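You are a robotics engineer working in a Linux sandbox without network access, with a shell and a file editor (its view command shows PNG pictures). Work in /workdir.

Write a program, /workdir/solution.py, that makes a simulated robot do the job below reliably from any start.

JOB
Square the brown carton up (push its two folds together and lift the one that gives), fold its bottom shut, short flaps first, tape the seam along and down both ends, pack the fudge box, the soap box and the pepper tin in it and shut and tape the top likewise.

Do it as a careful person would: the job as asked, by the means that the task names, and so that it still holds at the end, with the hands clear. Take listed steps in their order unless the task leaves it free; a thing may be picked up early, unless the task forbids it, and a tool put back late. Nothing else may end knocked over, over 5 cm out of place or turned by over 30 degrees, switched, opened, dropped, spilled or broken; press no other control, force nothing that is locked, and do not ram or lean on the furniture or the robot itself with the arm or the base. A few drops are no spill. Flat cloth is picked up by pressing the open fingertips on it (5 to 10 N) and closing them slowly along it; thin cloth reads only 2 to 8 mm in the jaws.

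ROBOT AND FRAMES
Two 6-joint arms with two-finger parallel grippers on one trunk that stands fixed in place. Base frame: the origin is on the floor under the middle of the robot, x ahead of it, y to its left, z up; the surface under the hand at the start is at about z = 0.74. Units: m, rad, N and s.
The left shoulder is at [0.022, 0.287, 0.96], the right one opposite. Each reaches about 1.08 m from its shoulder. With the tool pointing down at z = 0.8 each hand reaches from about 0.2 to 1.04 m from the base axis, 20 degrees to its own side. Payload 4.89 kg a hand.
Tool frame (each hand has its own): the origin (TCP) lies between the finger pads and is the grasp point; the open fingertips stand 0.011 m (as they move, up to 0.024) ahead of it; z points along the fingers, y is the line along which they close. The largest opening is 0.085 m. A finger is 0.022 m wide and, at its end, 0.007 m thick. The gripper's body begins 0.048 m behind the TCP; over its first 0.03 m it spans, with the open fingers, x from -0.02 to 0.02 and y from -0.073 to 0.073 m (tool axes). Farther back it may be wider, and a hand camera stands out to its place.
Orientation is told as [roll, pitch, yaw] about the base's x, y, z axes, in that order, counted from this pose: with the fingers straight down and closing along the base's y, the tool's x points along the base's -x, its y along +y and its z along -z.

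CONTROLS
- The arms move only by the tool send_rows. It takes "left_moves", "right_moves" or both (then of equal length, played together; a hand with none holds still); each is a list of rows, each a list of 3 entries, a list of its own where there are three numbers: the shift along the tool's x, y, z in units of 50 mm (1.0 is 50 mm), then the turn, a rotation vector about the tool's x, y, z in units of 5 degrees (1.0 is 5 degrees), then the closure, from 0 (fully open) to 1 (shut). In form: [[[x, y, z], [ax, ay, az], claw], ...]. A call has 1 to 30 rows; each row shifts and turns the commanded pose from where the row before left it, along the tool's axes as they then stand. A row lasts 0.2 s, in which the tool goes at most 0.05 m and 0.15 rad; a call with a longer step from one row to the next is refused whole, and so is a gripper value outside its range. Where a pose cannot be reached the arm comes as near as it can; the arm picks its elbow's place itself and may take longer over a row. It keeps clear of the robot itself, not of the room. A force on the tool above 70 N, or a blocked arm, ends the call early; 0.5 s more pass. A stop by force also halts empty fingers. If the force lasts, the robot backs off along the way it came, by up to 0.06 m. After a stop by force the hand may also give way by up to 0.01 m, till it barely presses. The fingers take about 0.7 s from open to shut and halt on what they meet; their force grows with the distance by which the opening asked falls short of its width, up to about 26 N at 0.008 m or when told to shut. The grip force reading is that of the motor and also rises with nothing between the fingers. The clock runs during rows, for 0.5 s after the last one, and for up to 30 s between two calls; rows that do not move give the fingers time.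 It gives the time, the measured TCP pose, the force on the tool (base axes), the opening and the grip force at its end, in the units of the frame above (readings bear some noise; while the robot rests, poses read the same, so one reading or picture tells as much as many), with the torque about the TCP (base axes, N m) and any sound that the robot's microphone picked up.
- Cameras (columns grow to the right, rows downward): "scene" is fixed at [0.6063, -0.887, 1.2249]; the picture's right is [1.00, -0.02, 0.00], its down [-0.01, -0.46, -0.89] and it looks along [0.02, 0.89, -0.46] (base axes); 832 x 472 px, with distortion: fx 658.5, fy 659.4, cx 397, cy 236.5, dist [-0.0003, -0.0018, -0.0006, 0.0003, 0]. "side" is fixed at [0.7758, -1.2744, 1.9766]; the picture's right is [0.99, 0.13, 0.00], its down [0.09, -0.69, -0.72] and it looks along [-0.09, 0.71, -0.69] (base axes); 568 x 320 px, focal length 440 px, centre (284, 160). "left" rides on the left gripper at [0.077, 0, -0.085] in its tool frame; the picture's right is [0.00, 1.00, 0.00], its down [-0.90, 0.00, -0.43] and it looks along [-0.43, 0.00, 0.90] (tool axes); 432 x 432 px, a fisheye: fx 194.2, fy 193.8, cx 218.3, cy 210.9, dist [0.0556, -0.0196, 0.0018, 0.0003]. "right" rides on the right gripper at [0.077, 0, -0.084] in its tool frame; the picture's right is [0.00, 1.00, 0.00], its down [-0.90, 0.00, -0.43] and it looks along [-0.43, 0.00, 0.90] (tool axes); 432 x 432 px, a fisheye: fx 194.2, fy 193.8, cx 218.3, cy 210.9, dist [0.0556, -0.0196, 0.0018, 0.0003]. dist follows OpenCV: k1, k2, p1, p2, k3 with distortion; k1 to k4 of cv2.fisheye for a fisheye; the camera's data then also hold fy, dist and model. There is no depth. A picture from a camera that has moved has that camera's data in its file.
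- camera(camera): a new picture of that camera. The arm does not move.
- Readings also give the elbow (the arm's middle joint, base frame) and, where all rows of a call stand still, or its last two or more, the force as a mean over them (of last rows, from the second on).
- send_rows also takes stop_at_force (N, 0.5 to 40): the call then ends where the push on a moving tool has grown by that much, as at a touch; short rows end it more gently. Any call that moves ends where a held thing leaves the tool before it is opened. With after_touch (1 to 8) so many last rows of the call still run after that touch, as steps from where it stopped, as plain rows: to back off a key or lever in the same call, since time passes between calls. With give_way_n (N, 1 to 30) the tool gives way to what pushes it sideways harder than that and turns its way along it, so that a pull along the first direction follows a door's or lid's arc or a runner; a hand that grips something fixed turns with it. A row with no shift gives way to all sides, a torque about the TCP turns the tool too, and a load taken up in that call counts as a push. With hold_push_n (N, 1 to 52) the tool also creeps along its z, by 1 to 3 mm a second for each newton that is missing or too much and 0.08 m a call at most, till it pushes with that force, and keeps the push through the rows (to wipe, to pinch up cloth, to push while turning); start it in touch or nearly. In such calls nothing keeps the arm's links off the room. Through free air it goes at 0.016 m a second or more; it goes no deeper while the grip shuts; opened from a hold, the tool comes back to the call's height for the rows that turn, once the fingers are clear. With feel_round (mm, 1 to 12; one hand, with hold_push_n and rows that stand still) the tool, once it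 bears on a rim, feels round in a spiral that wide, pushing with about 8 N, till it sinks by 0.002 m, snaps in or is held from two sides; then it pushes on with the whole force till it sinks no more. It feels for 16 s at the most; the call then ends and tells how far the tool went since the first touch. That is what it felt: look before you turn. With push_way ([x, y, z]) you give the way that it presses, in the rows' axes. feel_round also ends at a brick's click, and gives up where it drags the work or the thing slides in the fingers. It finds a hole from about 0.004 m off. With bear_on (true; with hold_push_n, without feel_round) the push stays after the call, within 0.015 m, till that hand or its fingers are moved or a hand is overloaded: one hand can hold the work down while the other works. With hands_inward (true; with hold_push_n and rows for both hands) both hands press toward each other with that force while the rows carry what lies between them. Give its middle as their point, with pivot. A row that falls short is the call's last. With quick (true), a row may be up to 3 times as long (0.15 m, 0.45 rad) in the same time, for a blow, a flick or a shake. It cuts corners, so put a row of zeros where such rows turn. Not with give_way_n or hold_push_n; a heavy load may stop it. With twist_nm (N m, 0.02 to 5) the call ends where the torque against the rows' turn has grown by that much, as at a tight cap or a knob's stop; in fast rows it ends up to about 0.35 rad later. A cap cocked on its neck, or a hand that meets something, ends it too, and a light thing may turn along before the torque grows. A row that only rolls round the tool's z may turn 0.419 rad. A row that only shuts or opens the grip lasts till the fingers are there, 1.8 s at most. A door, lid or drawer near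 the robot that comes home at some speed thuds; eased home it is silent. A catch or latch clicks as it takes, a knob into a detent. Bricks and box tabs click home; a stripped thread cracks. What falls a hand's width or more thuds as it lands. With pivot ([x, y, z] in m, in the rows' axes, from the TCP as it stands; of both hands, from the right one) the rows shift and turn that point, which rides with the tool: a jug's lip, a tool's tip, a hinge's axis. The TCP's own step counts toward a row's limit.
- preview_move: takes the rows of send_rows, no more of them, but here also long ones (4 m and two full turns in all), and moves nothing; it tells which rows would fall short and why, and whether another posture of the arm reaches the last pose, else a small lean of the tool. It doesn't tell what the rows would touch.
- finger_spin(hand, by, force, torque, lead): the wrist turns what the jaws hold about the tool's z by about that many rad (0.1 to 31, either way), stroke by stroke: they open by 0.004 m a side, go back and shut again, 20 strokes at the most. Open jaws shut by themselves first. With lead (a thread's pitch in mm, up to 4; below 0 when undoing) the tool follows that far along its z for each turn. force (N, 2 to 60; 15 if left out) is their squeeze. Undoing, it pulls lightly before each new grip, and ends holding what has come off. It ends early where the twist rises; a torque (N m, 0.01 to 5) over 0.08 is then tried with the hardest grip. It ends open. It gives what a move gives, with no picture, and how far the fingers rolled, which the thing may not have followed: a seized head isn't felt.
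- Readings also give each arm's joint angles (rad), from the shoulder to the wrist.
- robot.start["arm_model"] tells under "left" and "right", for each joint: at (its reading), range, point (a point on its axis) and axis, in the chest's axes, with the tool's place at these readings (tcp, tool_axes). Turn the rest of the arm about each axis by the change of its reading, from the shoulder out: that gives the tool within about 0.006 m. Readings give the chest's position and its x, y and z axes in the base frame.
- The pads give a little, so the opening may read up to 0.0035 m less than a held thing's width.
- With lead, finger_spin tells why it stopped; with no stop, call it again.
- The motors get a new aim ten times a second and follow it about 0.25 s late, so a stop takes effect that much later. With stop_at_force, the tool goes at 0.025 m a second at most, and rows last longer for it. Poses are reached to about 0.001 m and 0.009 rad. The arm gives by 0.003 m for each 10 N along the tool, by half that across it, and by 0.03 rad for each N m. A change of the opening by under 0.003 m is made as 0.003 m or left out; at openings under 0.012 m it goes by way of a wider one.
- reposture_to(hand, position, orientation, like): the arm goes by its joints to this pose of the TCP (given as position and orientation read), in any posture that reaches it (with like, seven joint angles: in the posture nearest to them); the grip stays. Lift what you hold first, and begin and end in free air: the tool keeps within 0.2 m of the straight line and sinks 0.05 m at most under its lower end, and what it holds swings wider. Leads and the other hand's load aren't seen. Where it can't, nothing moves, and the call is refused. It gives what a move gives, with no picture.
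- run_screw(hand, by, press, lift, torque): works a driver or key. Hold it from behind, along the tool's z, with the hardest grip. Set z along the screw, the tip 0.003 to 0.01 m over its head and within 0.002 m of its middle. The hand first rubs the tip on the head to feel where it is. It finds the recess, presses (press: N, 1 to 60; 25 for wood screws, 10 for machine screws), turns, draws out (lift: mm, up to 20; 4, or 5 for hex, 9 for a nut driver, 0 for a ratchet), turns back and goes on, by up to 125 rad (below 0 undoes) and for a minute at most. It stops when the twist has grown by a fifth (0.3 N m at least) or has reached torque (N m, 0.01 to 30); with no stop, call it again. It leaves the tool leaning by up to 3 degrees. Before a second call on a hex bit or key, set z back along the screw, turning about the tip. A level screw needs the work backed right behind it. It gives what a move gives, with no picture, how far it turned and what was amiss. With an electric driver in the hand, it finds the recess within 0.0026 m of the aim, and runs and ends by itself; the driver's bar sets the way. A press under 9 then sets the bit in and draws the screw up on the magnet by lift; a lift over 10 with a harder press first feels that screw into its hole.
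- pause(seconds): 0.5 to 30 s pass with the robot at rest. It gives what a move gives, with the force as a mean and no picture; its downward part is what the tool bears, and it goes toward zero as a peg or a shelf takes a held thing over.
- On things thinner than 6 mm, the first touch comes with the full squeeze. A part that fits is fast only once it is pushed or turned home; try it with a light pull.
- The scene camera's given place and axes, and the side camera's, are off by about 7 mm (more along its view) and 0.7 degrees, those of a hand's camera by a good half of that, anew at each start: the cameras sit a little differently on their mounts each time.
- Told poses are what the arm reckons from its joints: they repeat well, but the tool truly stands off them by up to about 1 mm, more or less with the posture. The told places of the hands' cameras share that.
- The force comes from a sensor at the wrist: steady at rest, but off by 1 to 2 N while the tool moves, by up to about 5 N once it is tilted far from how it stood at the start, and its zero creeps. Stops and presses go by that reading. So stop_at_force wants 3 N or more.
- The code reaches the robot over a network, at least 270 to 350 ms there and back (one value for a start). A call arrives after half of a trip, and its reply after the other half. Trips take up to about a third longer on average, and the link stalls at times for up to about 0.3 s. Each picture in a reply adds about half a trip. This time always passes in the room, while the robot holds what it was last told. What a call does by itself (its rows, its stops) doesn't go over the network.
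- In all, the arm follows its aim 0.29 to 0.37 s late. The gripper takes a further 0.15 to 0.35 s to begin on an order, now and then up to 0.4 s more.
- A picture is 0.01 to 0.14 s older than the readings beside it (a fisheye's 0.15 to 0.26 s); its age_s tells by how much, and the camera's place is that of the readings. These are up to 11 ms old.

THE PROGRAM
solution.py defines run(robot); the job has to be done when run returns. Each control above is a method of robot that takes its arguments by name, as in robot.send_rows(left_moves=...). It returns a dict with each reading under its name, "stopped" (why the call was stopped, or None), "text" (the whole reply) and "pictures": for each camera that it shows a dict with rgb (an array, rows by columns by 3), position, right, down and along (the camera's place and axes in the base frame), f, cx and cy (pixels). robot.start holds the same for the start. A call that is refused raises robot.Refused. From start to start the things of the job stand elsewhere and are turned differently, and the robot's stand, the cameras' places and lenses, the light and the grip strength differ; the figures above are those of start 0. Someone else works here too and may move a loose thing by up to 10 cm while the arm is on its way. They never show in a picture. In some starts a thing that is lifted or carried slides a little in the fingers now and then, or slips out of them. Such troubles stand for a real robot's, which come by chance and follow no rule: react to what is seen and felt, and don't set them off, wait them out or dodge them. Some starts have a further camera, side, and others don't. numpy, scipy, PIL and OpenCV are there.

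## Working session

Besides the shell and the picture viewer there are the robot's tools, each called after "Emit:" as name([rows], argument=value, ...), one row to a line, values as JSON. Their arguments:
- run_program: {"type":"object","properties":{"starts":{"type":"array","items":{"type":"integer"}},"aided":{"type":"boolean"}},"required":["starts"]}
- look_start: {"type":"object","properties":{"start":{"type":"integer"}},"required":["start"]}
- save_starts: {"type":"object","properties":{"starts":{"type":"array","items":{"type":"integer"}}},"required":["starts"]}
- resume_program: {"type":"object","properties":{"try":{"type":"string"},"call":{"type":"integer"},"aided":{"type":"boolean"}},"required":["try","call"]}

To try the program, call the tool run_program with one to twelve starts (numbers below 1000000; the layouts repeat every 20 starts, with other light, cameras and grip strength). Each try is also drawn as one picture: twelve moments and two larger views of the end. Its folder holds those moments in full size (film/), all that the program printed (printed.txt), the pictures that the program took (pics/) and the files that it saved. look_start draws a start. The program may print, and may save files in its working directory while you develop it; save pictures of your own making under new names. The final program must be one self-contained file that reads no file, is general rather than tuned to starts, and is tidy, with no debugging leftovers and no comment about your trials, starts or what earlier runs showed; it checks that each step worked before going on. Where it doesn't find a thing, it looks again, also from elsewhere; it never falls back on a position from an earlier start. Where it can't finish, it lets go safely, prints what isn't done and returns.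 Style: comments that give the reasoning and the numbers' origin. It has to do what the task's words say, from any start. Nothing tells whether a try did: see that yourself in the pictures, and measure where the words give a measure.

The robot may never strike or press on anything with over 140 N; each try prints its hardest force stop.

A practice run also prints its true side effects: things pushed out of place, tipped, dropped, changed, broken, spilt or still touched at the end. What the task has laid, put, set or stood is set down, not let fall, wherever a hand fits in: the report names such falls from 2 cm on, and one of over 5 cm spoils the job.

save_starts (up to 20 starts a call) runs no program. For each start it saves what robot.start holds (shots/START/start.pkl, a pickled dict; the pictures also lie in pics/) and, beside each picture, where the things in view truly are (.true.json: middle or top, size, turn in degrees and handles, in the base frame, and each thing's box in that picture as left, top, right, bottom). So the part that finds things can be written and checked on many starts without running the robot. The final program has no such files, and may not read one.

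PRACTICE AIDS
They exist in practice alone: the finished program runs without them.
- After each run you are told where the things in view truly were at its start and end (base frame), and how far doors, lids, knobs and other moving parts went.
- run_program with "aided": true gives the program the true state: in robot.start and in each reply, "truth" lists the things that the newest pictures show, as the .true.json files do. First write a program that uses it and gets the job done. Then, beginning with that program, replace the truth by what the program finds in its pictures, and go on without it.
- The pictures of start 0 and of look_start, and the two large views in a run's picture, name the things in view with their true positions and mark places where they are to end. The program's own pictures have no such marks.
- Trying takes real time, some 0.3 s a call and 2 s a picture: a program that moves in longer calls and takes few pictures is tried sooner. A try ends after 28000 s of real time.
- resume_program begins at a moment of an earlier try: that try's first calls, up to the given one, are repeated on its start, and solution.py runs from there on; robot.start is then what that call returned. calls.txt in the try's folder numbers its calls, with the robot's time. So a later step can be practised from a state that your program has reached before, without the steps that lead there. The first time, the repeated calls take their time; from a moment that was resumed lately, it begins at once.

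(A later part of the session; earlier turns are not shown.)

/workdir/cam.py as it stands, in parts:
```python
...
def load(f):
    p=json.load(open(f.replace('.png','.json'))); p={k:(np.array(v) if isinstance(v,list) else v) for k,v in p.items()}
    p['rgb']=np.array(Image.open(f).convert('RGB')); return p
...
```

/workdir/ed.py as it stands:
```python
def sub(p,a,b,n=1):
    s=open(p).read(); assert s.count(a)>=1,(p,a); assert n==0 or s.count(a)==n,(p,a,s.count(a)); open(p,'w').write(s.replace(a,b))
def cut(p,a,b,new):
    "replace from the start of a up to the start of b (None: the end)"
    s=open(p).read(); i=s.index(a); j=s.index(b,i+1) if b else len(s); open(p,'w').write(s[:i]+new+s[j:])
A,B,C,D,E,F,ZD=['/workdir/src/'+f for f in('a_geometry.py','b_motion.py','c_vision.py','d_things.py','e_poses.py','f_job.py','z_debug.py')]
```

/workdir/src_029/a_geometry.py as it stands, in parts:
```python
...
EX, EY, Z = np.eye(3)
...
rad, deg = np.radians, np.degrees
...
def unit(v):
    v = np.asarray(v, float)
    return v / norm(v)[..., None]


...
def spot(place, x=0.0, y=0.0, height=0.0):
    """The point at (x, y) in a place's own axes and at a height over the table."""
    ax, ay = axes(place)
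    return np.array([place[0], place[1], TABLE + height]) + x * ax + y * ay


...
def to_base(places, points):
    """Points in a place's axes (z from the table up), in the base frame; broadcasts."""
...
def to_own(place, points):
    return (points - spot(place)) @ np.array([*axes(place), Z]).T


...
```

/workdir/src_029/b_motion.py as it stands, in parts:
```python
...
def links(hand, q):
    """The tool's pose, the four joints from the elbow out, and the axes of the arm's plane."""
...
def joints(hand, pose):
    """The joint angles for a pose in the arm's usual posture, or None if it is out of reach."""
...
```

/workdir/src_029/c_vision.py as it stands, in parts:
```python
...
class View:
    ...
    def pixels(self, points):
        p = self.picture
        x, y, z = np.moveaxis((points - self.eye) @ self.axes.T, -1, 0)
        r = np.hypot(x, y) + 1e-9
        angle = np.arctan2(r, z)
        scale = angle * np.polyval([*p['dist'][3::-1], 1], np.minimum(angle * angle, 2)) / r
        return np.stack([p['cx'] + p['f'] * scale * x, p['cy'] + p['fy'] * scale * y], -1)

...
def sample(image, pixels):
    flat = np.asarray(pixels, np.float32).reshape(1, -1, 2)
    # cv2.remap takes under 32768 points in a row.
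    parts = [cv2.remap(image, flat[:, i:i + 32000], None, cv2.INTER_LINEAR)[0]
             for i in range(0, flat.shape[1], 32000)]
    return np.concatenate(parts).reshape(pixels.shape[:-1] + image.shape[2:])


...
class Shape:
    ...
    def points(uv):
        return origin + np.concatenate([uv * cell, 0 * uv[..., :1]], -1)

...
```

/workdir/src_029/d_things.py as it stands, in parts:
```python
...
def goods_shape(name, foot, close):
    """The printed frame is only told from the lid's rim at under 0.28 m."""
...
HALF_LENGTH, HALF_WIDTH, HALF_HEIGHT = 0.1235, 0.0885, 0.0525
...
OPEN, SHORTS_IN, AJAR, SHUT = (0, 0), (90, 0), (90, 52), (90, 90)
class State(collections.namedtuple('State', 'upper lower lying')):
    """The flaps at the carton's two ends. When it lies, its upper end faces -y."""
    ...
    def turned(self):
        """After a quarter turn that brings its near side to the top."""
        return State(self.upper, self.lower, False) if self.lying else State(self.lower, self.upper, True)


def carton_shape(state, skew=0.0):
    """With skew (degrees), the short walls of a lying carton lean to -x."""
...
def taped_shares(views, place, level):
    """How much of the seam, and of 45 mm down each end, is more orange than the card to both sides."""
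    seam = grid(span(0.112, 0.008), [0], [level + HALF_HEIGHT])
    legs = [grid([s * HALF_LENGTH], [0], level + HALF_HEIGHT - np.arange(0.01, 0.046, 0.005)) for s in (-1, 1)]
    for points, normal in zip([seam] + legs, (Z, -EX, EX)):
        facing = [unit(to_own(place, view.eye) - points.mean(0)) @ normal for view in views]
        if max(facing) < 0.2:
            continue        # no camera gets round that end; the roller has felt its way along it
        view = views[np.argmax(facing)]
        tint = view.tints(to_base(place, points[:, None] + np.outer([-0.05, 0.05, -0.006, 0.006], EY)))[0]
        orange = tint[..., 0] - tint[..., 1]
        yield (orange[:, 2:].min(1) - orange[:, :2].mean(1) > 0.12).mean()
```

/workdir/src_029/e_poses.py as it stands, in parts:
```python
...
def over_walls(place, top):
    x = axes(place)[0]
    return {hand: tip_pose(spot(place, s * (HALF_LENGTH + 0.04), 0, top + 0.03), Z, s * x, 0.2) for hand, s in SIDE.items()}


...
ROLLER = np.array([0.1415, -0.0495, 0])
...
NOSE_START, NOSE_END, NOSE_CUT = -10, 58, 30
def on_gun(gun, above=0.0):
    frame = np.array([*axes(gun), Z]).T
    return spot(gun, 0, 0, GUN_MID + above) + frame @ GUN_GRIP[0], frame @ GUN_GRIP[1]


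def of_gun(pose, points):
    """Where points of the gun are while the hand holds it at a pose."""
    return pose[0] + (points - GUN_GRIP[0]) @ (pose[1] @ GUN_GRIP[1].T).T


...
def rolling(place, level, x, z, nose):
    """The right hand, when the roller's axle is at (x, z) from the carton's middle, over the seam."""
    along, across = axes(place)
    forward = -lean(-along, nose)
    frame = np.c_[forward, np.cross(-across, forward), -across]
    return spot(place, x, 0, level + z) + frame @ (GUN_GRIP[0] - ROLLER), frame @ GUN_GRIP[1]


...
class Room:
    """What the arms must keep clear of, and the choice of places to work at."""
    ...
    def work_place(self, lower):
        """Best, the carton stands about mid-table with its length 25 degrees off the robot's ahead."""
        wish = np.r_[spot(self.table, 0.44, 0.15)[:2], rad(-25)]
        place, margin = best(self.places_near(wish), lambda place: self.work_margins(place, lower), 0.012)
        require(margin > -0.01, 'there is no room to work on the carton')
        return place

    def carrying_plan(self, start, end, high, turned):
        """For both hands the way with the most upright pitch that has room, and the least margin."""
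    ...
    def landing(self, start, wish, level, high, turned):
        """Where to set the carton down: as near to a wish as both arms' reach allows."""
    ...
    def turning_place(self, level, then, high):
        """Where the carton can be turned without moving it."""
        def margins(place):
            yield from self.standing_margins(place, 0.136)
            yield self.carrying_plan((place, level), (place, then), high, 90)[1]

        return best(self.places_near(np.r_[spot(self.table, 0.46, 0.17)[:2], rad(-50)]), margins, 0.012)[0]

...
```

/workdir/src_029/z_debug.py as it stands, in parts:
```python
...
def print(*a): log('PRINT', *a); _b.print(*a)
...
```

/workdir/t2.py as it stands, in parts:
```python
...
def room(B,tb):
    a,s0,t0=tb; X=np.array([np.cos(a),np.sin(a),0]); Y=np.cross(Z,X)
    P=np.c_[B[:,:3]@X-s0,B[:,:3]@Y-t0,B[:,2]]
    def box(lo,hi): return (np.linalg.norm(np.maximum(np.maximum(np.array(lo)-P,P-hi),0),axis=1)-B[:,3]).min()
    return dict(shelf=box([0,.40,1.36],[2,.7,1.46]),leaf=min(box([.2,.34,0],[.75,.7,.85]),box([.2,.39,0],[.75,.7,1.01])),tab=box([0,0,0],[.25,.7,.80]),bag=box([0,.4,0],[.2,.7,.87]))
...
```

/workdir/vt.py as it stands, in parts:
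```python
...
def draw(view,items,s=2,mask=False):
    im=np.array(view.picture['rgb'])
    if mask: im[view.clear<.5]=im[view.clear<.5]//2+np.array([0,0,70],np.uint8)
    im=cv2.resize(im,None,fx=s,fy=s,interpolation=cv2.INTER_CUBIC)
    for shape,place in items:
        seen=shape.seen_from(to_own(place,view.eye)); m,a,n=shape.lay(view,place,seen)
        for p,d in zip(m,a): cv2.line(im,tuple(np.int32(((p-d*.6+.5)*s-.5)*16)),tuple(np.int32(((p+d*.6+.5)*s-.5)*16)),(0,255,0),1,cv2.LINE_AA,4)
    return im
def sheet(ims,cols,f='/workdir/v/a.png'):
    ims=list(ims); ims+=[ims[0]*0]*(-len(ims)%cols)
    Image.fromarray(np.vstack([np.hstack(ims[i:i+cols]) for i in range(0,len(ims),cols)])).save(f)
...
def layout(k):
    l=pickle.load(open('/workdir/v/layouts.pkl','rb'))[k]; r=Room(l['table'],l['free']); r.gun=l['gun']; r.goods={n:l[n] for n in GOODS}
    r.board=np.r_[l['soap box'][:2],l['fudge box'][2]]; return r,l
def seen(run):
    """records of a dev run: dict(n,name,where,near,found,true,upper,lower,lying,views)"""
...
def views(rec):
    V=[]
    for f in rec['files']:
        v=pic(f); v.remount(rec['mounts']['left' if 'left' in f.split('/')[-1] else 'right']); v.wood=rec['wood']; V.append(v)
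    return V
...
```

```bash
cd /workdir && for k in 17 3 4; do echo == $k; grep -v "roll \|'touch'\]$\|(old)" runs/029_start$k/log.txt | grep -i "gun\|PRINT" | cut -c1-150 | sed 's/<return_gun<tape//; s/<lay_tape<tape//; s/the commanded pose.*//' | tail -n +2 | (if [ $k = 17 ]; then head -42; else tail -22; fi); done; ls runs/029_start17; sed -n 145,150p runs/029_start17/calls.txt | cut -c1-200
```

```text
== 17
 294 139 spy_gun<take_gun<tape gun 0.58/48 True  moved [-5 -27 6.4] err [0 2 -0.3]
 297 142 spy_gun<take_gun<tape gun 0.61/58 True  moved [-3 -2 1.1] err [-3 -1 0.8]
 304 146 take_gun<tape gun 0.56/48 True  moved [1 1 -1.4] err [-2 0 -0.6]
 308 149   ! take_gun<tape ['stopped in row 4 (right hand): the held thing left the tool; 
 310 149 PRINT take gun, try 1: what the hand held has left it
 315 151 >> put_gun_back
 324 155 >> take_gun
 330 158 spy_gun<take_gun<tape gun 0.62/54 True  moved [-18 -18 2.3] err [-2 -1 1.1]
 334 161 spy_gun<take_gun<tape gun 0.64/58 True  moved [-0 1 -0.4] err [-3 0 0.7]
 340 165 take_gun<tape gun 0.63/50 True  moved [0 -1 -0.2] err [-3 -1 0.5]
 365 177 check_gun<tape slip 0.56/46 [ 4.   1.  -2.1] true dz dx [ 4.  0. -1.]
 369 180 check_gun<land slip 0.60/46 [ 4.7  0.2 -1.7] true dz dx [ 4.  1. -1.]
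 384 189 check_gun<land slip 0.60/46 [ 4.6  0.4 -1.6] true dz dx [ 5. -0. -1.]
 441 218 check_gun<land slip 0.42/46 [ 8.9 -3.   0.7] true dz dx [ 4. -0. -0.]
 472 234 >> put_gun_back
 479 236   ! put_gun_back ['heard: thud', 'stopped in row 8 (right hand): the held thing left the tool; 
 482 236 PRINT return gun, try 1: what the hand held has left it
 485 238 >> put_gun_back
 501 245 spy_gun gun 0.55/50 True  moved [24 -57 16.2] err [1 -3 2.9]
 501 245 PRINT return gun, try 2: a place is out of reach
 517 251 spy_gun gun 0.56/50 True  moved [24 -57 16.2] err [1 -3 2.9]
 517 251 PRINT return gun, try 3: a place is out of reach
 532 257 spy_gun gun 0.54/50 True  moved [24 -57 16.6] err [1 -3 3.3]
 532 257 PRINT return gun, try 4: a place is out of reach
 542 260 PRINT tape, try 1: a place is out of reach
 566 277 >> take_gun
 575 280 spy_gun<take_gun<tape gun 0.55/50 True  moved [24 -57 16.7] err [1 -3 3.4]
 575 280 PRINT take gun, try 1: a place is out of reach
 585 283 >> take_gun
 591 286 spy_gun<take_gun<tape gun 0.55/50 True  moved [24 -57 16.8] err [1 -3 3.5]
 591 286 PRINT take gun, try 2: a place is out of reach
 601 289 >> take_gun
 607 292 spy_gun<take_gun<tape gun 0.61/50 True  moved [23 -52 11.9] err [0 2 -1.3]
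 611 295 spy_gun<take_gun<tape gun 0.61/58 True  moved [1 -2 1.8] err [1 -1 0.4]
 618 299 take_gun<tape gun 0.63/48 True  moved [-4 -2 1.2] err [-3 -2 1.6]
 623 302   ! take_gun<tape ['right hand out of reach, approached as far as the arm can: row 2 (row 2: joint 3 at its end (1 is at the shoulder); short
 624 302 PRINT take gun, try 3: a move ended early (out of reach)
 629 305 >> put_gun_back
 629 305 >> put_gun_back
 629 305 >> take_gun
 629 305 PRINT take gun, try 4: a place is out of reach
 633 308 >> put_gun_back
== 3
1070 504 >> take_gun
1070 504 PRINT take gun, try 2: a place is out of reach
1079 508 >> take_gun
1085 511 spy_gun<take_gun<tape gun 0.63/38 True  moved [-33 -62 8.5] err [0 -0 0.4]
1085 511 PRINT take gun, try 3: a place is out of reach
1095 514 >> take_gun
1101 517 spy_gun<take_gun<tape gun 0.62/37 True  moved [-33 -62 8.3] err [0 0 0.3]
1101 517 PRINT take gun, try 4: a place is out of reach
1110 520 PRINT tape, try 2: a place is out of reach
1136 537 >> take_gun
1145 540 spy_gun<take_gun<tape gun 0.62/36 True  moved [-33 -62 8.3] err [0 0 0.3]
1145 540 PRINT take gun, try 1: a place is out of reach
1155 543 >> take_gun
1161 546 spy_gun<take_gun<tape gun 0.63/37 True  moved [-33 -63 8.5] err [0 -0 0.5]
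1161 546 PRINT take gun, try 2: a place is out of reach
1171 549 >> take_gun
1177 552 spy_gun<take_gun<tape gun 0.61/39 True  moved [-33 -63 8.6] err [0 -0 0.5]
1177 552 PRINT take gun, try 3: a place is out of reach
1187 555 >> take_gun
1193 558 spy_gun<take_gun<tape gun 0.62/37 True  moved [-33 -63 8.5] err [-0 -0 0.5]
1193 558 PRINT take gun, try 4: a place is out of reach
1202 561 PRINT tape, try 3: a place is out of reach
== 4
1009 466 spy_gun gun 0.61/54 True  moved [-1 -1 0.8] err [-3 -1 0.8]
1020 471 PRINT tape, try 1: the tape does not cover the seam and both ends
1050 489 >> take_gun
1060 492 spy_gun<take_gun<tape gun 0.62/56 True  moved [-0 -0 -0.4] err [-3 -2 0.4]
1067 496 take_gun<tape gun 0.63/48 True  moved [0 -1 -0.2] err [-3 -3 0.2]
1089 505 check_gun<tape slip 0.61/44 [4.8 2.4 2.6] true dz dx [ 3.  4. -0.]
1093 508 check_gun<land slip 0.60/44 [4.3 2.5 2.7] true dz dx [ 3.  5. -1.]
1110 518 check_gun<land slip 0.62/44 [2.4 2.6 2.5] true dz dx [ 3.  4. -1.]
1173 549 check_gun<land slip 0.53/46 [8.2 0.1 4. ] true dz dx [3. 3. 0.]
1205 564 >> put_gun_back
1217 568 check_gun<put_gun_back slip 0.60/46 [ 6.6 -0.8 -0.4] true dz dx [ 6.  2. -0.]
1221 571 check_gun<put_gun_back slip 0.59/48 [ 7.  -1.  -0.4] true dz dx [6. 2. 0.]
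1235 579 spy_gun gun 0.66/58 True  moved [2 -2 0.8] err [-1 -3 0.2]
1246 584 PRINT tape, try 2: the tape does not cover the seam and both ends
1274 601 >> take_gun
1284 604 spy_gun<take_gun<tape gun 0.67/56 True  moved [-1 -0 0.0] err [-1 -3 0.2]
1291 608 take_gun<tape gun 0.62/48 True  moved [-1 -0 0.0] err [-3 -3 0.2]
1313 617 check_gun<tape slip 0.36/46 [-3.6 12.1 -1.7] true dz dx [31. 19.  0.]
1323 621 PRINT tape, try 3: what the hand holds is not seen in it
1327 623 >> put_gun_back
1327 624   ! put_gun_back<free_hands ['heard: thud', 'stopped in row 30 (right hand): the held thing left the tool; 
1334 624 >> put_gun_back
calls.txt
film
film.png
log.txt
pics
printed.txt
seen.pkl
solution.py
state_0.pkl
state_108.pkl
state_122.pkl
state_136.pkl
state_15.pkl
state_151.pkl
state_155.pkl
state_234.pkl
state_238.pkl
state_242.pkl
state_247.pkl
state_248.pkl
state_253.pkl
state_254.pkl
state_259.pkl
state_262.pkl
state_263.pkl
state_277.pkl
state_282.pkl
state_283.pkl
state_288.pkl
state_289.pkl
state_305.pkl
state_308.pkl
state_322.pkl
state_323.pkl
state_336.pkl
state_407.pkl
state_410.pkl
state_414.pkl
state_446.pkl
state_447.pkl
state_479.pkl
state_480.pkl
state_512.pkl
state_515.pkl
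state_76.pkl
state_94.pkl
145 303.7 s pause
146 304.0 s camera
147 306.2 s send_rows
148 308.4 s send_rows
149 310.5 s send_rows
150 312.2 s send_rows
```

```bash
cd /workdir && cat > t17.py <<'E'
from vt import *
def leg(v,place,level,s,res=.0006):
    Y,H=np.meshgrid(np.arange(-.07,.07,res),np.arange(level+HALF_HEIGHT+.02,level-HALF_HEIGHT-.01,-res))
    im=sample(np.array(v.picture['rgb']),v.pixels(to_base(place,np.stack([Y*0+s*HALF_LENGTH,Y,H],-1)))).astype(float)
    im=np.clip(im*130/np.percentile(im,70),0,255).astype(np.uint8)
    for h in (.01,.045): im[int((h+.02)/res),::6]=(0,255,255)
    return im[:224,:232]
ims=[]
for run in sys.argv[1:]:
  for r in seen(run):
    if r['name']=='taped':
        V=views(r); L=r['state'].level; sh=list(taped_shares(V,r['near'],L))
        if min(sh)<.95:
            for s,v in zip((-1,1),V):
                im=np.ascontiguousarray(leg(v,r['near'],L,s)); f=unit(to_own(r['near'],v.eye)-[s*HALF_LENGTH,0,L+.025])[0]*s
                cv2.putText(im,'%s %d %+d %.2f f%.2f'%(run[9:],r['n'],s,sh[(s+3)//2],f),(2,12),0,.45,(255,255,255)); ims.append(im)
sheet(ims[:18],6)
E
python3 t17.py 029_start7 029_start2 029_start3 029_start4 029_start5
```

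```text
(no output)
```

View /workdir/v/a.png

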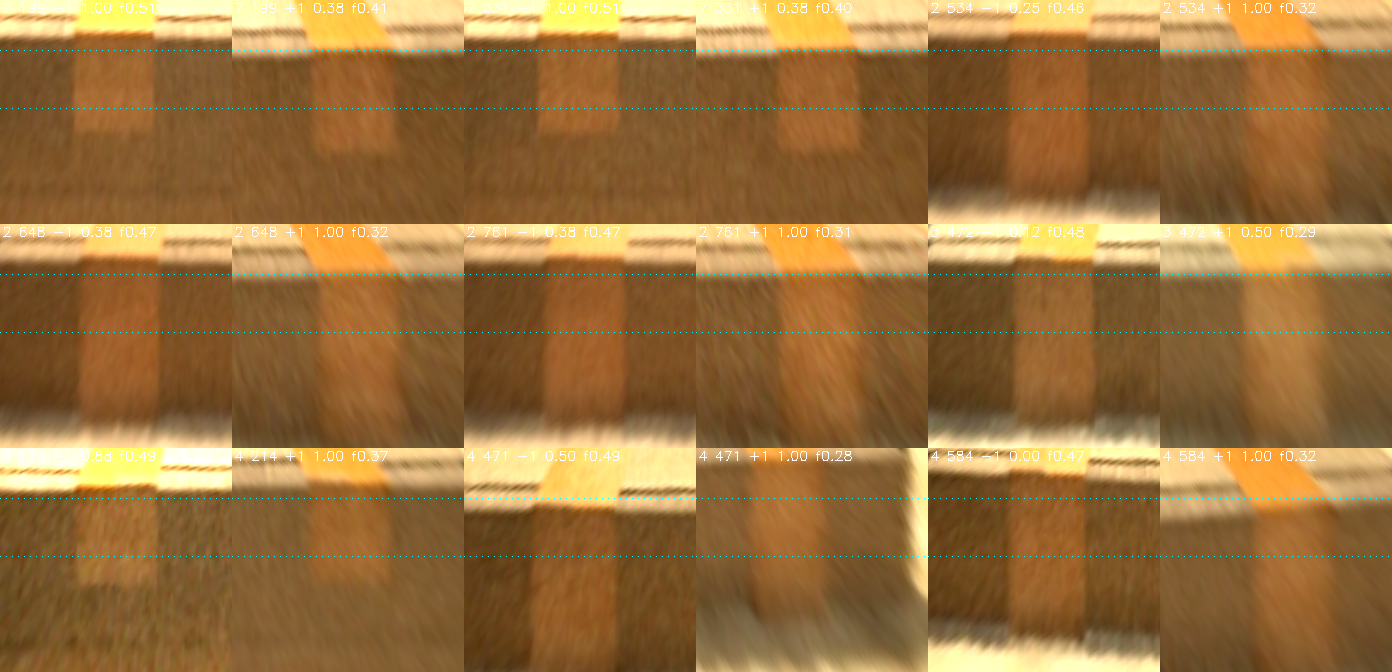

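```bash
cd /workdir && python3 - <<'E'
from ed import *
cut(D,"        view = views[np.argmax(facing)]",None,"""        view = views[np.argmax(facing)]
        colour = sample(view.soft, view.pixels(to_base(place, points[:, None] + np.outer([-0.045, 0.045, -0.006, 0.006], EY))))
        # In the light the tape has less blue than the card, and in shade more red.
        marks = np.array([colour[..., 0] - colour[..., 2], colour[..., 0]])
        yield ((marks[..., 2:].min(-1) - marks[..., :2].mean(-1)).max(0) > 0.12).mean()
""")
sub(D,"is more orange than the card to both sides.","stands out from the card to both sides.")
E
cat > t18.py <<'E'
from vt import *
out=[]
for run in sorted(glob.glob('runs/02[5-9]*')):
  try: R=seen(run[5:])
  except Exception: continue
  last=None
  for r in R:
    if r['name']=='taped': out.append('%s:%s'%(run[6:8]+'_'+run[14:],''.join('%d'%min(9,s*10) for s in taped_shares(views(r),r['near'],r['state'].level))))
    elif r['name']=='carton' and r['where'].startswith('expect<fold_long'): print('%s'%''.join('%d'%min(9,s*10) for s in taped_shares(views(r),r['found'],r['state'].level)),end=' ')
print(); print(*out)
E
python3 t18.py; for k in 2 5; do grep -v "roll \|'touch'\]$\|(old)" runs/029_start$k/log.txt | grep -A16 -m1 ">> pack" | cut -c1-150; done; grep "pack carton" runs/029_start*/log.txt | awk '{printf "%s %s | ", substr($1,15,2), $(NF>0?($4=="carton"?5:($5=="carton"?6:4)):1)}' | head -c 1500
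```

```text
10 30 80 10 90 92 60 12 10 90 10 90 10 10 90 92 90 92 10 12 10 91 21 
25_13:999 25_8:999 26_11:999 26_11:999 26_13:999 26_13:999 26_17:999 26_6:99 26_6:99 26_6:99 26_7:999 29_2:999 29_2:999 29_2:999 29_2:999 29_3:999 29_3:999 29_4:999 29_4:999 29_4:999 29_5:999 29_6:999 29_7:999 29_7:999
 574 264 >> pack fudge box
 581 268 pick<pack fudge box [0.72] True 0.009 moved [-1 1 0.0] err [0 0 -0.6]
 599 277 find_carton<pack carton 0.48/140 moved [-0 -2 0.2] err [-3 -4 0.7] rbf93
 599 277 check_goods<pack slip 0.71/64 [ 0.6 -0.6 -0.2] true dz dx [ 0.  1. -0.]
 620 285 find_carton<pack carton 0.60/140 moved [1 2 -0.5] err [-1 -1 0.2] rbf93
 620 285 pack fudge box [0.69] True 0.004 moved [-8 0 -0.1] err [7 -0 -0.9]
 620 285 PRINT pack, try 1: the fudge box is not in its place
 629 288 >> pack fudge box
 635 292 pick<pack fudge box [0.82] True 0.004 moved [7 -0 0.3] err [1 -0 -0.6]
 651 301 find_carton<pack carton 0.39/98 moved [2 -6 0.4] err [1 -7 0.5] rbf93
 651 301 PRINT pack, try 2: the carton is not found
 679 310 >> pack fudge box
 685 314 pick<pack fudge box [0.57] True 0.004 moved [-11 0 -0.8] err [13 -0 -0.4]
 701 323 find_carton<pack carton 0.40/88 moved [-4 11 0.5] err [-3 4 0.7] rbf93
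 701 323 PRINT pack, try 3: the carton is not found
 729 332 >> pack fudge box
 735 336 pick<pack fudge box [0.64] True 0.004 moved [8 1 0.1] err [4 0 -0.3]
 585 272 >> pack fudge box
 592 276 pick<pack fudge box [0.62] True 0.009 moved [-4 -1 -0.5] err [4 0 0.1]
 610 285 find_carton<pack carton 0.33/130 moved [6 1 0.1] err [3 2 0.4] 
 610 285 PRINT pack, try 1: the carton is not found
 640 294 >> pack fudge box
 644 298 pick<pack fudge box [0.64] True 0.009 moved [5 -0 0.0] err [-2 0 0.1]
 662 307 find_carton<pack carton 0.31/86 moved [-8 -2 -0.3] err [-5 -0 0.1] 
 662 307 PRINT pack, try 2: the carton is not found
 691 316 >> pack fudge box
 696 320 pick<pack fudge box [0.67] True 0.009 moved [-1 0 0.2] err [-0 1 0.3]
 714 329 find_carton<pack carton 0.33/85 moved [5 -3 2.8] err [1 -3 2.9] 
 714 329 PRINT pack, try 3: the carton is not found
 742 338 >> pack fudge box
 746 342 pick<pack fudge box [0.68] True 0.009 moved [0 0 -0.0] err [-0 0 -0.7]
 764 351 find_carton<pack carton 0.33/84 moved [1 0 -3.1] err [2 -2 -0.2] 
 764 351 PRINT pack, try 4: the carton is not found
 792 360 >> pack fudge box
1/ 0.47/137 | 1/ 0.58/142 | 1/ 0.59/85 | 1/ 0.56/81 | 1/ 0.51/92 | 1/ 0.54/92 | 2/ 0.48/140 | 2/ 0.60/140 | 2/ 0.39/98 | 2/ 0.40/88 | 2/ 0.41/97 | 2/ 0.61/93 | 2/ 0.61/87 | 2/ 0.58/92 | 2/ 0.50/94 | 2/ 0.50/93 | 3/ 0.46/135 | 3/ 0.58/140 | 3/ 0.59/134 | 3/ 0.56/133 | 3/ 0.55/141 | 3/ 0.56/142 | 4/ 0.48/141 | 4/ 0.54/143 | 4/ 0.55/140 | 4/ 0.52/141 | 4/ 0.47/145 | 4/ 0.48/144 | 5/ 0.33/130 | 5/ 0.31/86 | 5/ 0.33/85 | 5/ 0.33/84 | 5/ 0.37/84 | 5/ 0.30/85 | 
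```

```bash
cd /workdir && cat > t19.py <<'E'
from vt import *
ims=[]
for run,ns in (('029_start5',(285,307)),('029_start2',(285,))):
  for r in seen(run):
    if r['n'] in ns and r['name']=='carton':
        for v in views(r): ims.append(draw(v,[(carton_shape(r['state']),r['true'])],1,True))
    if r['n']==285 and r['name']=='fudge box': V=views(r)[0]; ims[-1]=draw(V,[(goods_shape('fudge box',.004,True),r['found'])],1,True)
sheet([ims[i] for i in (0,2,4,1,3,5)],3)
E
python3 t19.py
```

```text
(no output)
```

View /workdir/v/a.png

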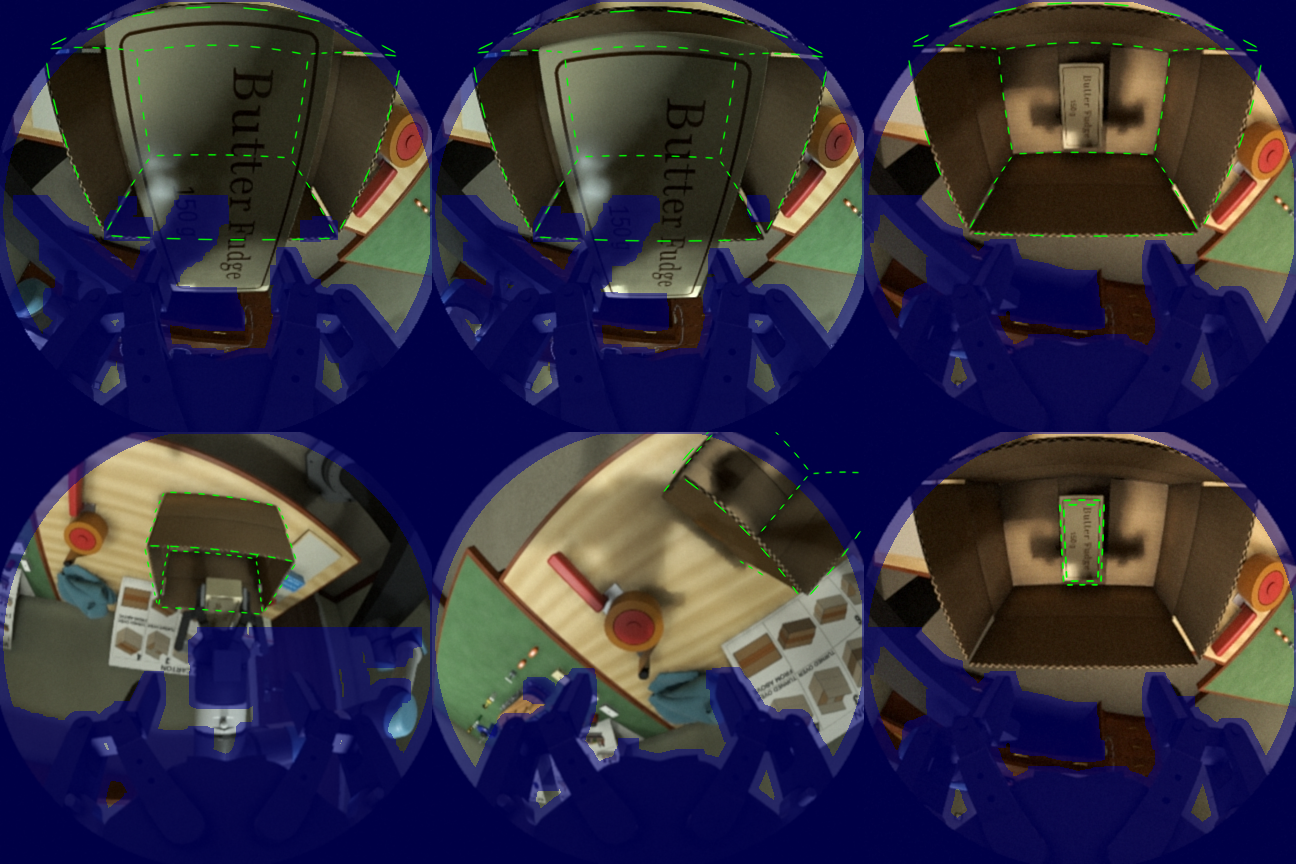

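```bash
cd /workdir && cat > t20.py <<'E'
from vt import *
st=pickle.load(open('runs/029_start6/state_229.pkl','rb')); room=Room(None); room.__dict__=st['room']; c=st['carton']; S=State(*st['state'])
rec=[r for r in seen('029_start6') if r['n']==241][0]; c=rec['found']
after=S.turned(); high=np.hypot(S.level,after.level)+.018
wish=room.turning_place(S.level,after.level,high); print(c,deg(c[2]),wish,deg(wish[2]))
p,m=room.landing((c,S.level),wish,S.level,S.level+.02,0); w,m2=room.carrying_plan((c,S.level),(p,S.level),S.level+.02,0); print(m,m2)
print(joints('right',over_walls(c,S.top)['right']))
for k in (0,2,11,17,-1): print(k,joints('right',w['right'][k]))
E
python3 t20.py; grep -v "roll \|'touch'\]$\|(old)" runs/029_start1/log.txt | grep -B5 -A6 PRINT | cut -c1-150
```

```text
[ 0.493 -0.145 -0.382] -21.873247459615683 [ 0.482 -0.168 -0.96 ] -55.0
0.017034401954132684 0.017034401954132684
[ 0.133  0.346  1.605  1.951  1.571 -2.626]
0 [-0.225  0.533  1.807  1.898  0.629  2.868]
2 [-0.216  0.441  1.896  1.908  0.625  2.884]
11 [-0.26   0.417  1.918  1.851  0.645  2.816]
17 [-0.453  0.233  2.445  2.755  0.563 -2.794]
-1 [-0.495  0.314  2.387  2.711  0.561 -2.873]
  22 15 mount [ 3.7 -0.8 -1.6  5.3  4.3 -0.1] (190, 246)
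  22 15   survey [0 -1 0.5] [-3 3 -0.6] [2 -1 38.0] [0 3 -0.8] [1 -0 -0.5] [0.53 0.   0.55 0.61 0.36 0.62 0.7  0.6  0.28 0.67 0.69 0.73] depth 0.43
  22 15 >> square_up
  40 19 slide_flat<square_up flat 0.46/161 True  moved [1 1 -0.5] err [2 0 -0.1]
  45 23 square_up flat 0.51/83 True  moved [-1 -1 0.3] err [1 -1 0.2]
  52 25 PRINT square up, try 1: a hand has come down on something
  63 28 >> square_up
  69 32 slide_flat<square_up flat 0.45/159 True  moved [1 1 -0.3] err [2 0 -0.1]
  74 36 square_up flat 0.46/82 True  moved [-1 -1 0.2] err [1 -1 0.1]
 130 56 skew 2 0.64 moved [0 -1 -0.3] err [0 -1 0.1] Bw88 lw92 rw92
 130 56 >> turn_over
 139 60 find_carton<carry<turn_over carton 0.55/43 moved [1 1 0.5] err [1 -0 0.6] Bw88 lw92 rw92
--
 613 279 check_goods<pack slip 0.64/64 [-0.2  0.3 -0.8] true dz dx [1. 1. 0.]
 634 287 find_carton<pack carton 0.58/142 moved [0 -0 0.0] err [1 0 -0.6] 
 634 287 pack fudge box [0.72] True 0.004 moved [0 -0 -0.5] err [-0 0 -0.7]
 634 287 >> pack soap box
 643 291 pick<pack soap box [0.75] True 0.009 moved [-1 3 0.3] err [1 -0 -0.5]
 651 294 PRINT pack, try 1: the soap box is not in the jaws
 660 297 >> pack soap box
 665 301 pick<pack soap box [0.62] True 0.009 moved [-28 86 5.9] err [1 -1 -0.7]
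 669 304 pick<pack soap box [0.71] True 0.009 moved [-1 -1 -0.1] err [1 -1 -0.7]
 687 313 find_carton<pack carton 0.59/85 moved [-0 -0 1.1] err [1 -0 0.5] 
 687 313 check_goods<pack slip 0.62/59 [-0.2 -2.5  1.3] true dz dx [ 1.  0. -0.]
 706 321 find_carton<pack carton 0.56/81 moved [0 -1 -0.4] err [1 -1 0.1] 
```

```bash
cd /workdir && sed -n 4,10p runs/029_start1/log.txt | cut -c1-200; sed -n 22,28p runs/029_start1/calls.txt; cat > t21.py <<'E'
from vt import *
# the gun's way from lying to nose down, in the table's frame
for k in range(20):
    r,l=layout(k); c=r.work_place(OPEN); a=joints('right',on_gun(r.gun,.0)); b=joints('right',rolling(c,.136,.19,-.1,NOSE_START))
    m=links('right',(a+b)/2)[0]; n=to_own(r.table,of_gun(m,ROLLER))-to_own(r.table,m[0])
    print(k,'table %.0f depth %.2f'%(deg(r.table[2]),r.depth),'gun',to_own(r.table,spot(r.gun))[:2].round(2),'%.0f'%deg(r.gun[2]-r.table[2]),'carton',to_own(r.table,spot(c))[:2].round(2),'%.0f'%deg(c[2]-r.table[2]),'q2 %.2f q6 %.1f %.1f'%(a[2],a[5],b[5]),'nose',n.round(2))
E
python3 t21.py
```

```text
  22 15   survey [0 -1 0.5] [-3 3 -0.6] [2 -1 38.0] [0 3 -0.8] [1 -0 -0.5] [0.53 0.   0.55 0.61 0.36 0.62 0.7  0.6  0.28 0.67 0.69 0.73] depth 0.43
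  22 15 >> square_up
  40 19 slide_flat<square_up flat 0.46/161 True  moved [1 1 -0.5] err [2 0 -0.1]
  45 23 square_up flat 0.51/83 True  moved [-1 -1 0.3] err [1 -1 0.2]
  48 25   ! square_up ['touch']
  52 25 PRINT square up, try 1: a hand has come down on something
  63 28 >> square_up
22 45.8 s camera
23 46.5 s camera
24 48.5 s send_rows
25 52.5 s send_rows
26 54.3 s send_rows
27 58.2 s send_rows
28 62.6 s send_rows
0 table -45 depth 0.46 gun [0.75 0.21] 81 carton [0.36 0.13] 15 q2 1.69 q6 2.3 -1.2 nose [-0.15  0.11 -0.07]
1 table -45 depth 0.43 gun [0.8  0.18] 100 carton [0.34 0.13] 15 q2 1.19 q6 1.8 -1.2 nose [-0.16  0.09 -0.06]
2 table -45 depth 0.47 gun [0.8  0.19] 87 carton [0.44 0.15] 25 q2 1.45 q6 2.3 -1.2 nose [-0.16  0.09 -0.07]
3 table -45 depth 0.40 gun [0.77 0.19] 113 carton [0.44 0.13] 15 q2 1.03 q6 1.7 -1.1 nose [-0.17  0.07 -0.06]
4 table -45 depth 0.45 gun [0.79 0.16] 78 carton [0.44 0.13] 15 q2 1.54 q6 2.4 -1.1 nose [-0.15  0.11 -0.07]
5 table -45 depth 0.42 gun [0.75 0.21] 88 carton [0.42 0.13] 15 q2 1.36 q6 2.2 -1.2 nose [-0.15  0.1  -0.06]
6 table -90 depth 0.44 gun [0.75 0.24] 86 carton [0.44 0.17] 65 q2 2.70 q6 2.7 -1.3 nose [-0.18  0.02 -0.08]
7 table -45 depth 0.44 gun [0.81 0.19] 89 carton [0.42 0.13] 15 q2 1.37 q6 2.2 -1.1 nose [-0.16  0.1  -0.06]
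8 table -45 depth 0.35 gun [0.76 0.18] 87 carton [0.44 0.13] 15 q2 1.66 q6 2.3 -1.1 nose [-0.15  0.1  -0.06]
9 table -45 depth 0.42 gun [0.78 0.21] 88 carton [0.44 0.13] 15 q2 1.58 q6 2.3 -1.1 nose [-0.15  0.1  -0.06]
10 table -45 depth 0.45 gun [0.8  0.19] 80 carton [0.44 0.15] 20 q2 1.59 q6 2.5 -1.0 nose [-0.15  0.1  -0.07]
11 table -46 depth 0.42 gun [0.75 0.18] 78 carton [0.44 0.13] 11 q2 1.78 q6 2.5 -1.0 nose [-0.14  0.12 -0.07]
12 table -45 depth 0.41 gun [0.79 0.2 ] 85 carton [0.44 0.15] 25 q2 1.40 q6 2.4 -1.2 nose [-0.16  0.09 -0.07]
13 table -45 depth 0.44 gun [0.81 0.18] 89 carton [0.44 0.15] 25 q2 1.41 q6 2.3 -1.1 nose [-0.16  0.09 -0.06]
14 table -45 depth 0.43 gun [0.76 0.24] 83 carton [0.44 0.13] 15 q2 1.45 q6 2.4 -1.1 nose [-0.15  0.11 -0.07]
15 table -46 depth 0.43 gun [0.74 0.21] 76 carton [0.38 0.13] 16 q2 1.47 q6 2.5 -1.1 nose [-0.14  0.11 -0.07]
16 table -45 depth 0.43 gun [0.83 0.17] 89 carton [0.38 0.13] 15 q2 1.33 q6 2.1 -1.1 nose [-0.15  0.1  -0.06]
17 table -45 depth 0.41 gun [0.77 0.2 ] 98 carton [0.42 0.13] 15 q2 1.33 q6 2.0 -1.1 nose [-0.16  0.09 -0.06]
18 table -45 depth 0.41 gun [0.8  0.24] 93 carton [0.44 0.15] 20 q2 1.34 q6 2.3 -1.0 nose [-0.16  0.09 -0.06]
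19 table -45 depth 0.46 gun [0.76 0.21] 113 carton [0.36 0.13] 15 q2 1.08 q6 1.6 -1.2 nose [-0.17  0.07 -0.06]
```

```bash
cd /workdir && cat > t22.py <<'E'
from vt import *
ims=[]
for run,n in (('029_start17',None),('029_start4',None),('029_start7',435),('029_start3',511),('026_start8',None)):
    R=[r for r in seen(run) if r['name']=='gun']; r=[x for x in R if x['n']==n][0] if n else R[-1]
    v=views(r)[0]; ims.append(draw(v,[],1)); print(run,r['n'],r['true'])
ims.append(np.array(Image.open(sorted(glob.glob('runs/029_start4/film/*'))[-1]).convert('RGB').resize((432,432))))
sheet(ims,3)
E
python3 t22.py; ls runs/029_start4/film
```

```text
029_start17 510 [ 0.945 -0.46   2.932]
029_start4 608 [ 0.924 -0.388  0.733]
029_start7 435 [ 1.053 -0.397  1.78 ]
029_start3 511 [ 1.01  -0.391  1.396]
026_start8 349 [ 0.784 -0.212  1.466]
00_0s.png
01_49s.png
02_96s.png
03_144s.png
04_215s.png
05_300s.png
06_462s.png
07_641s.png
08_791s.png
09_928s.png
10_1146s.png
11_1344s.png
```

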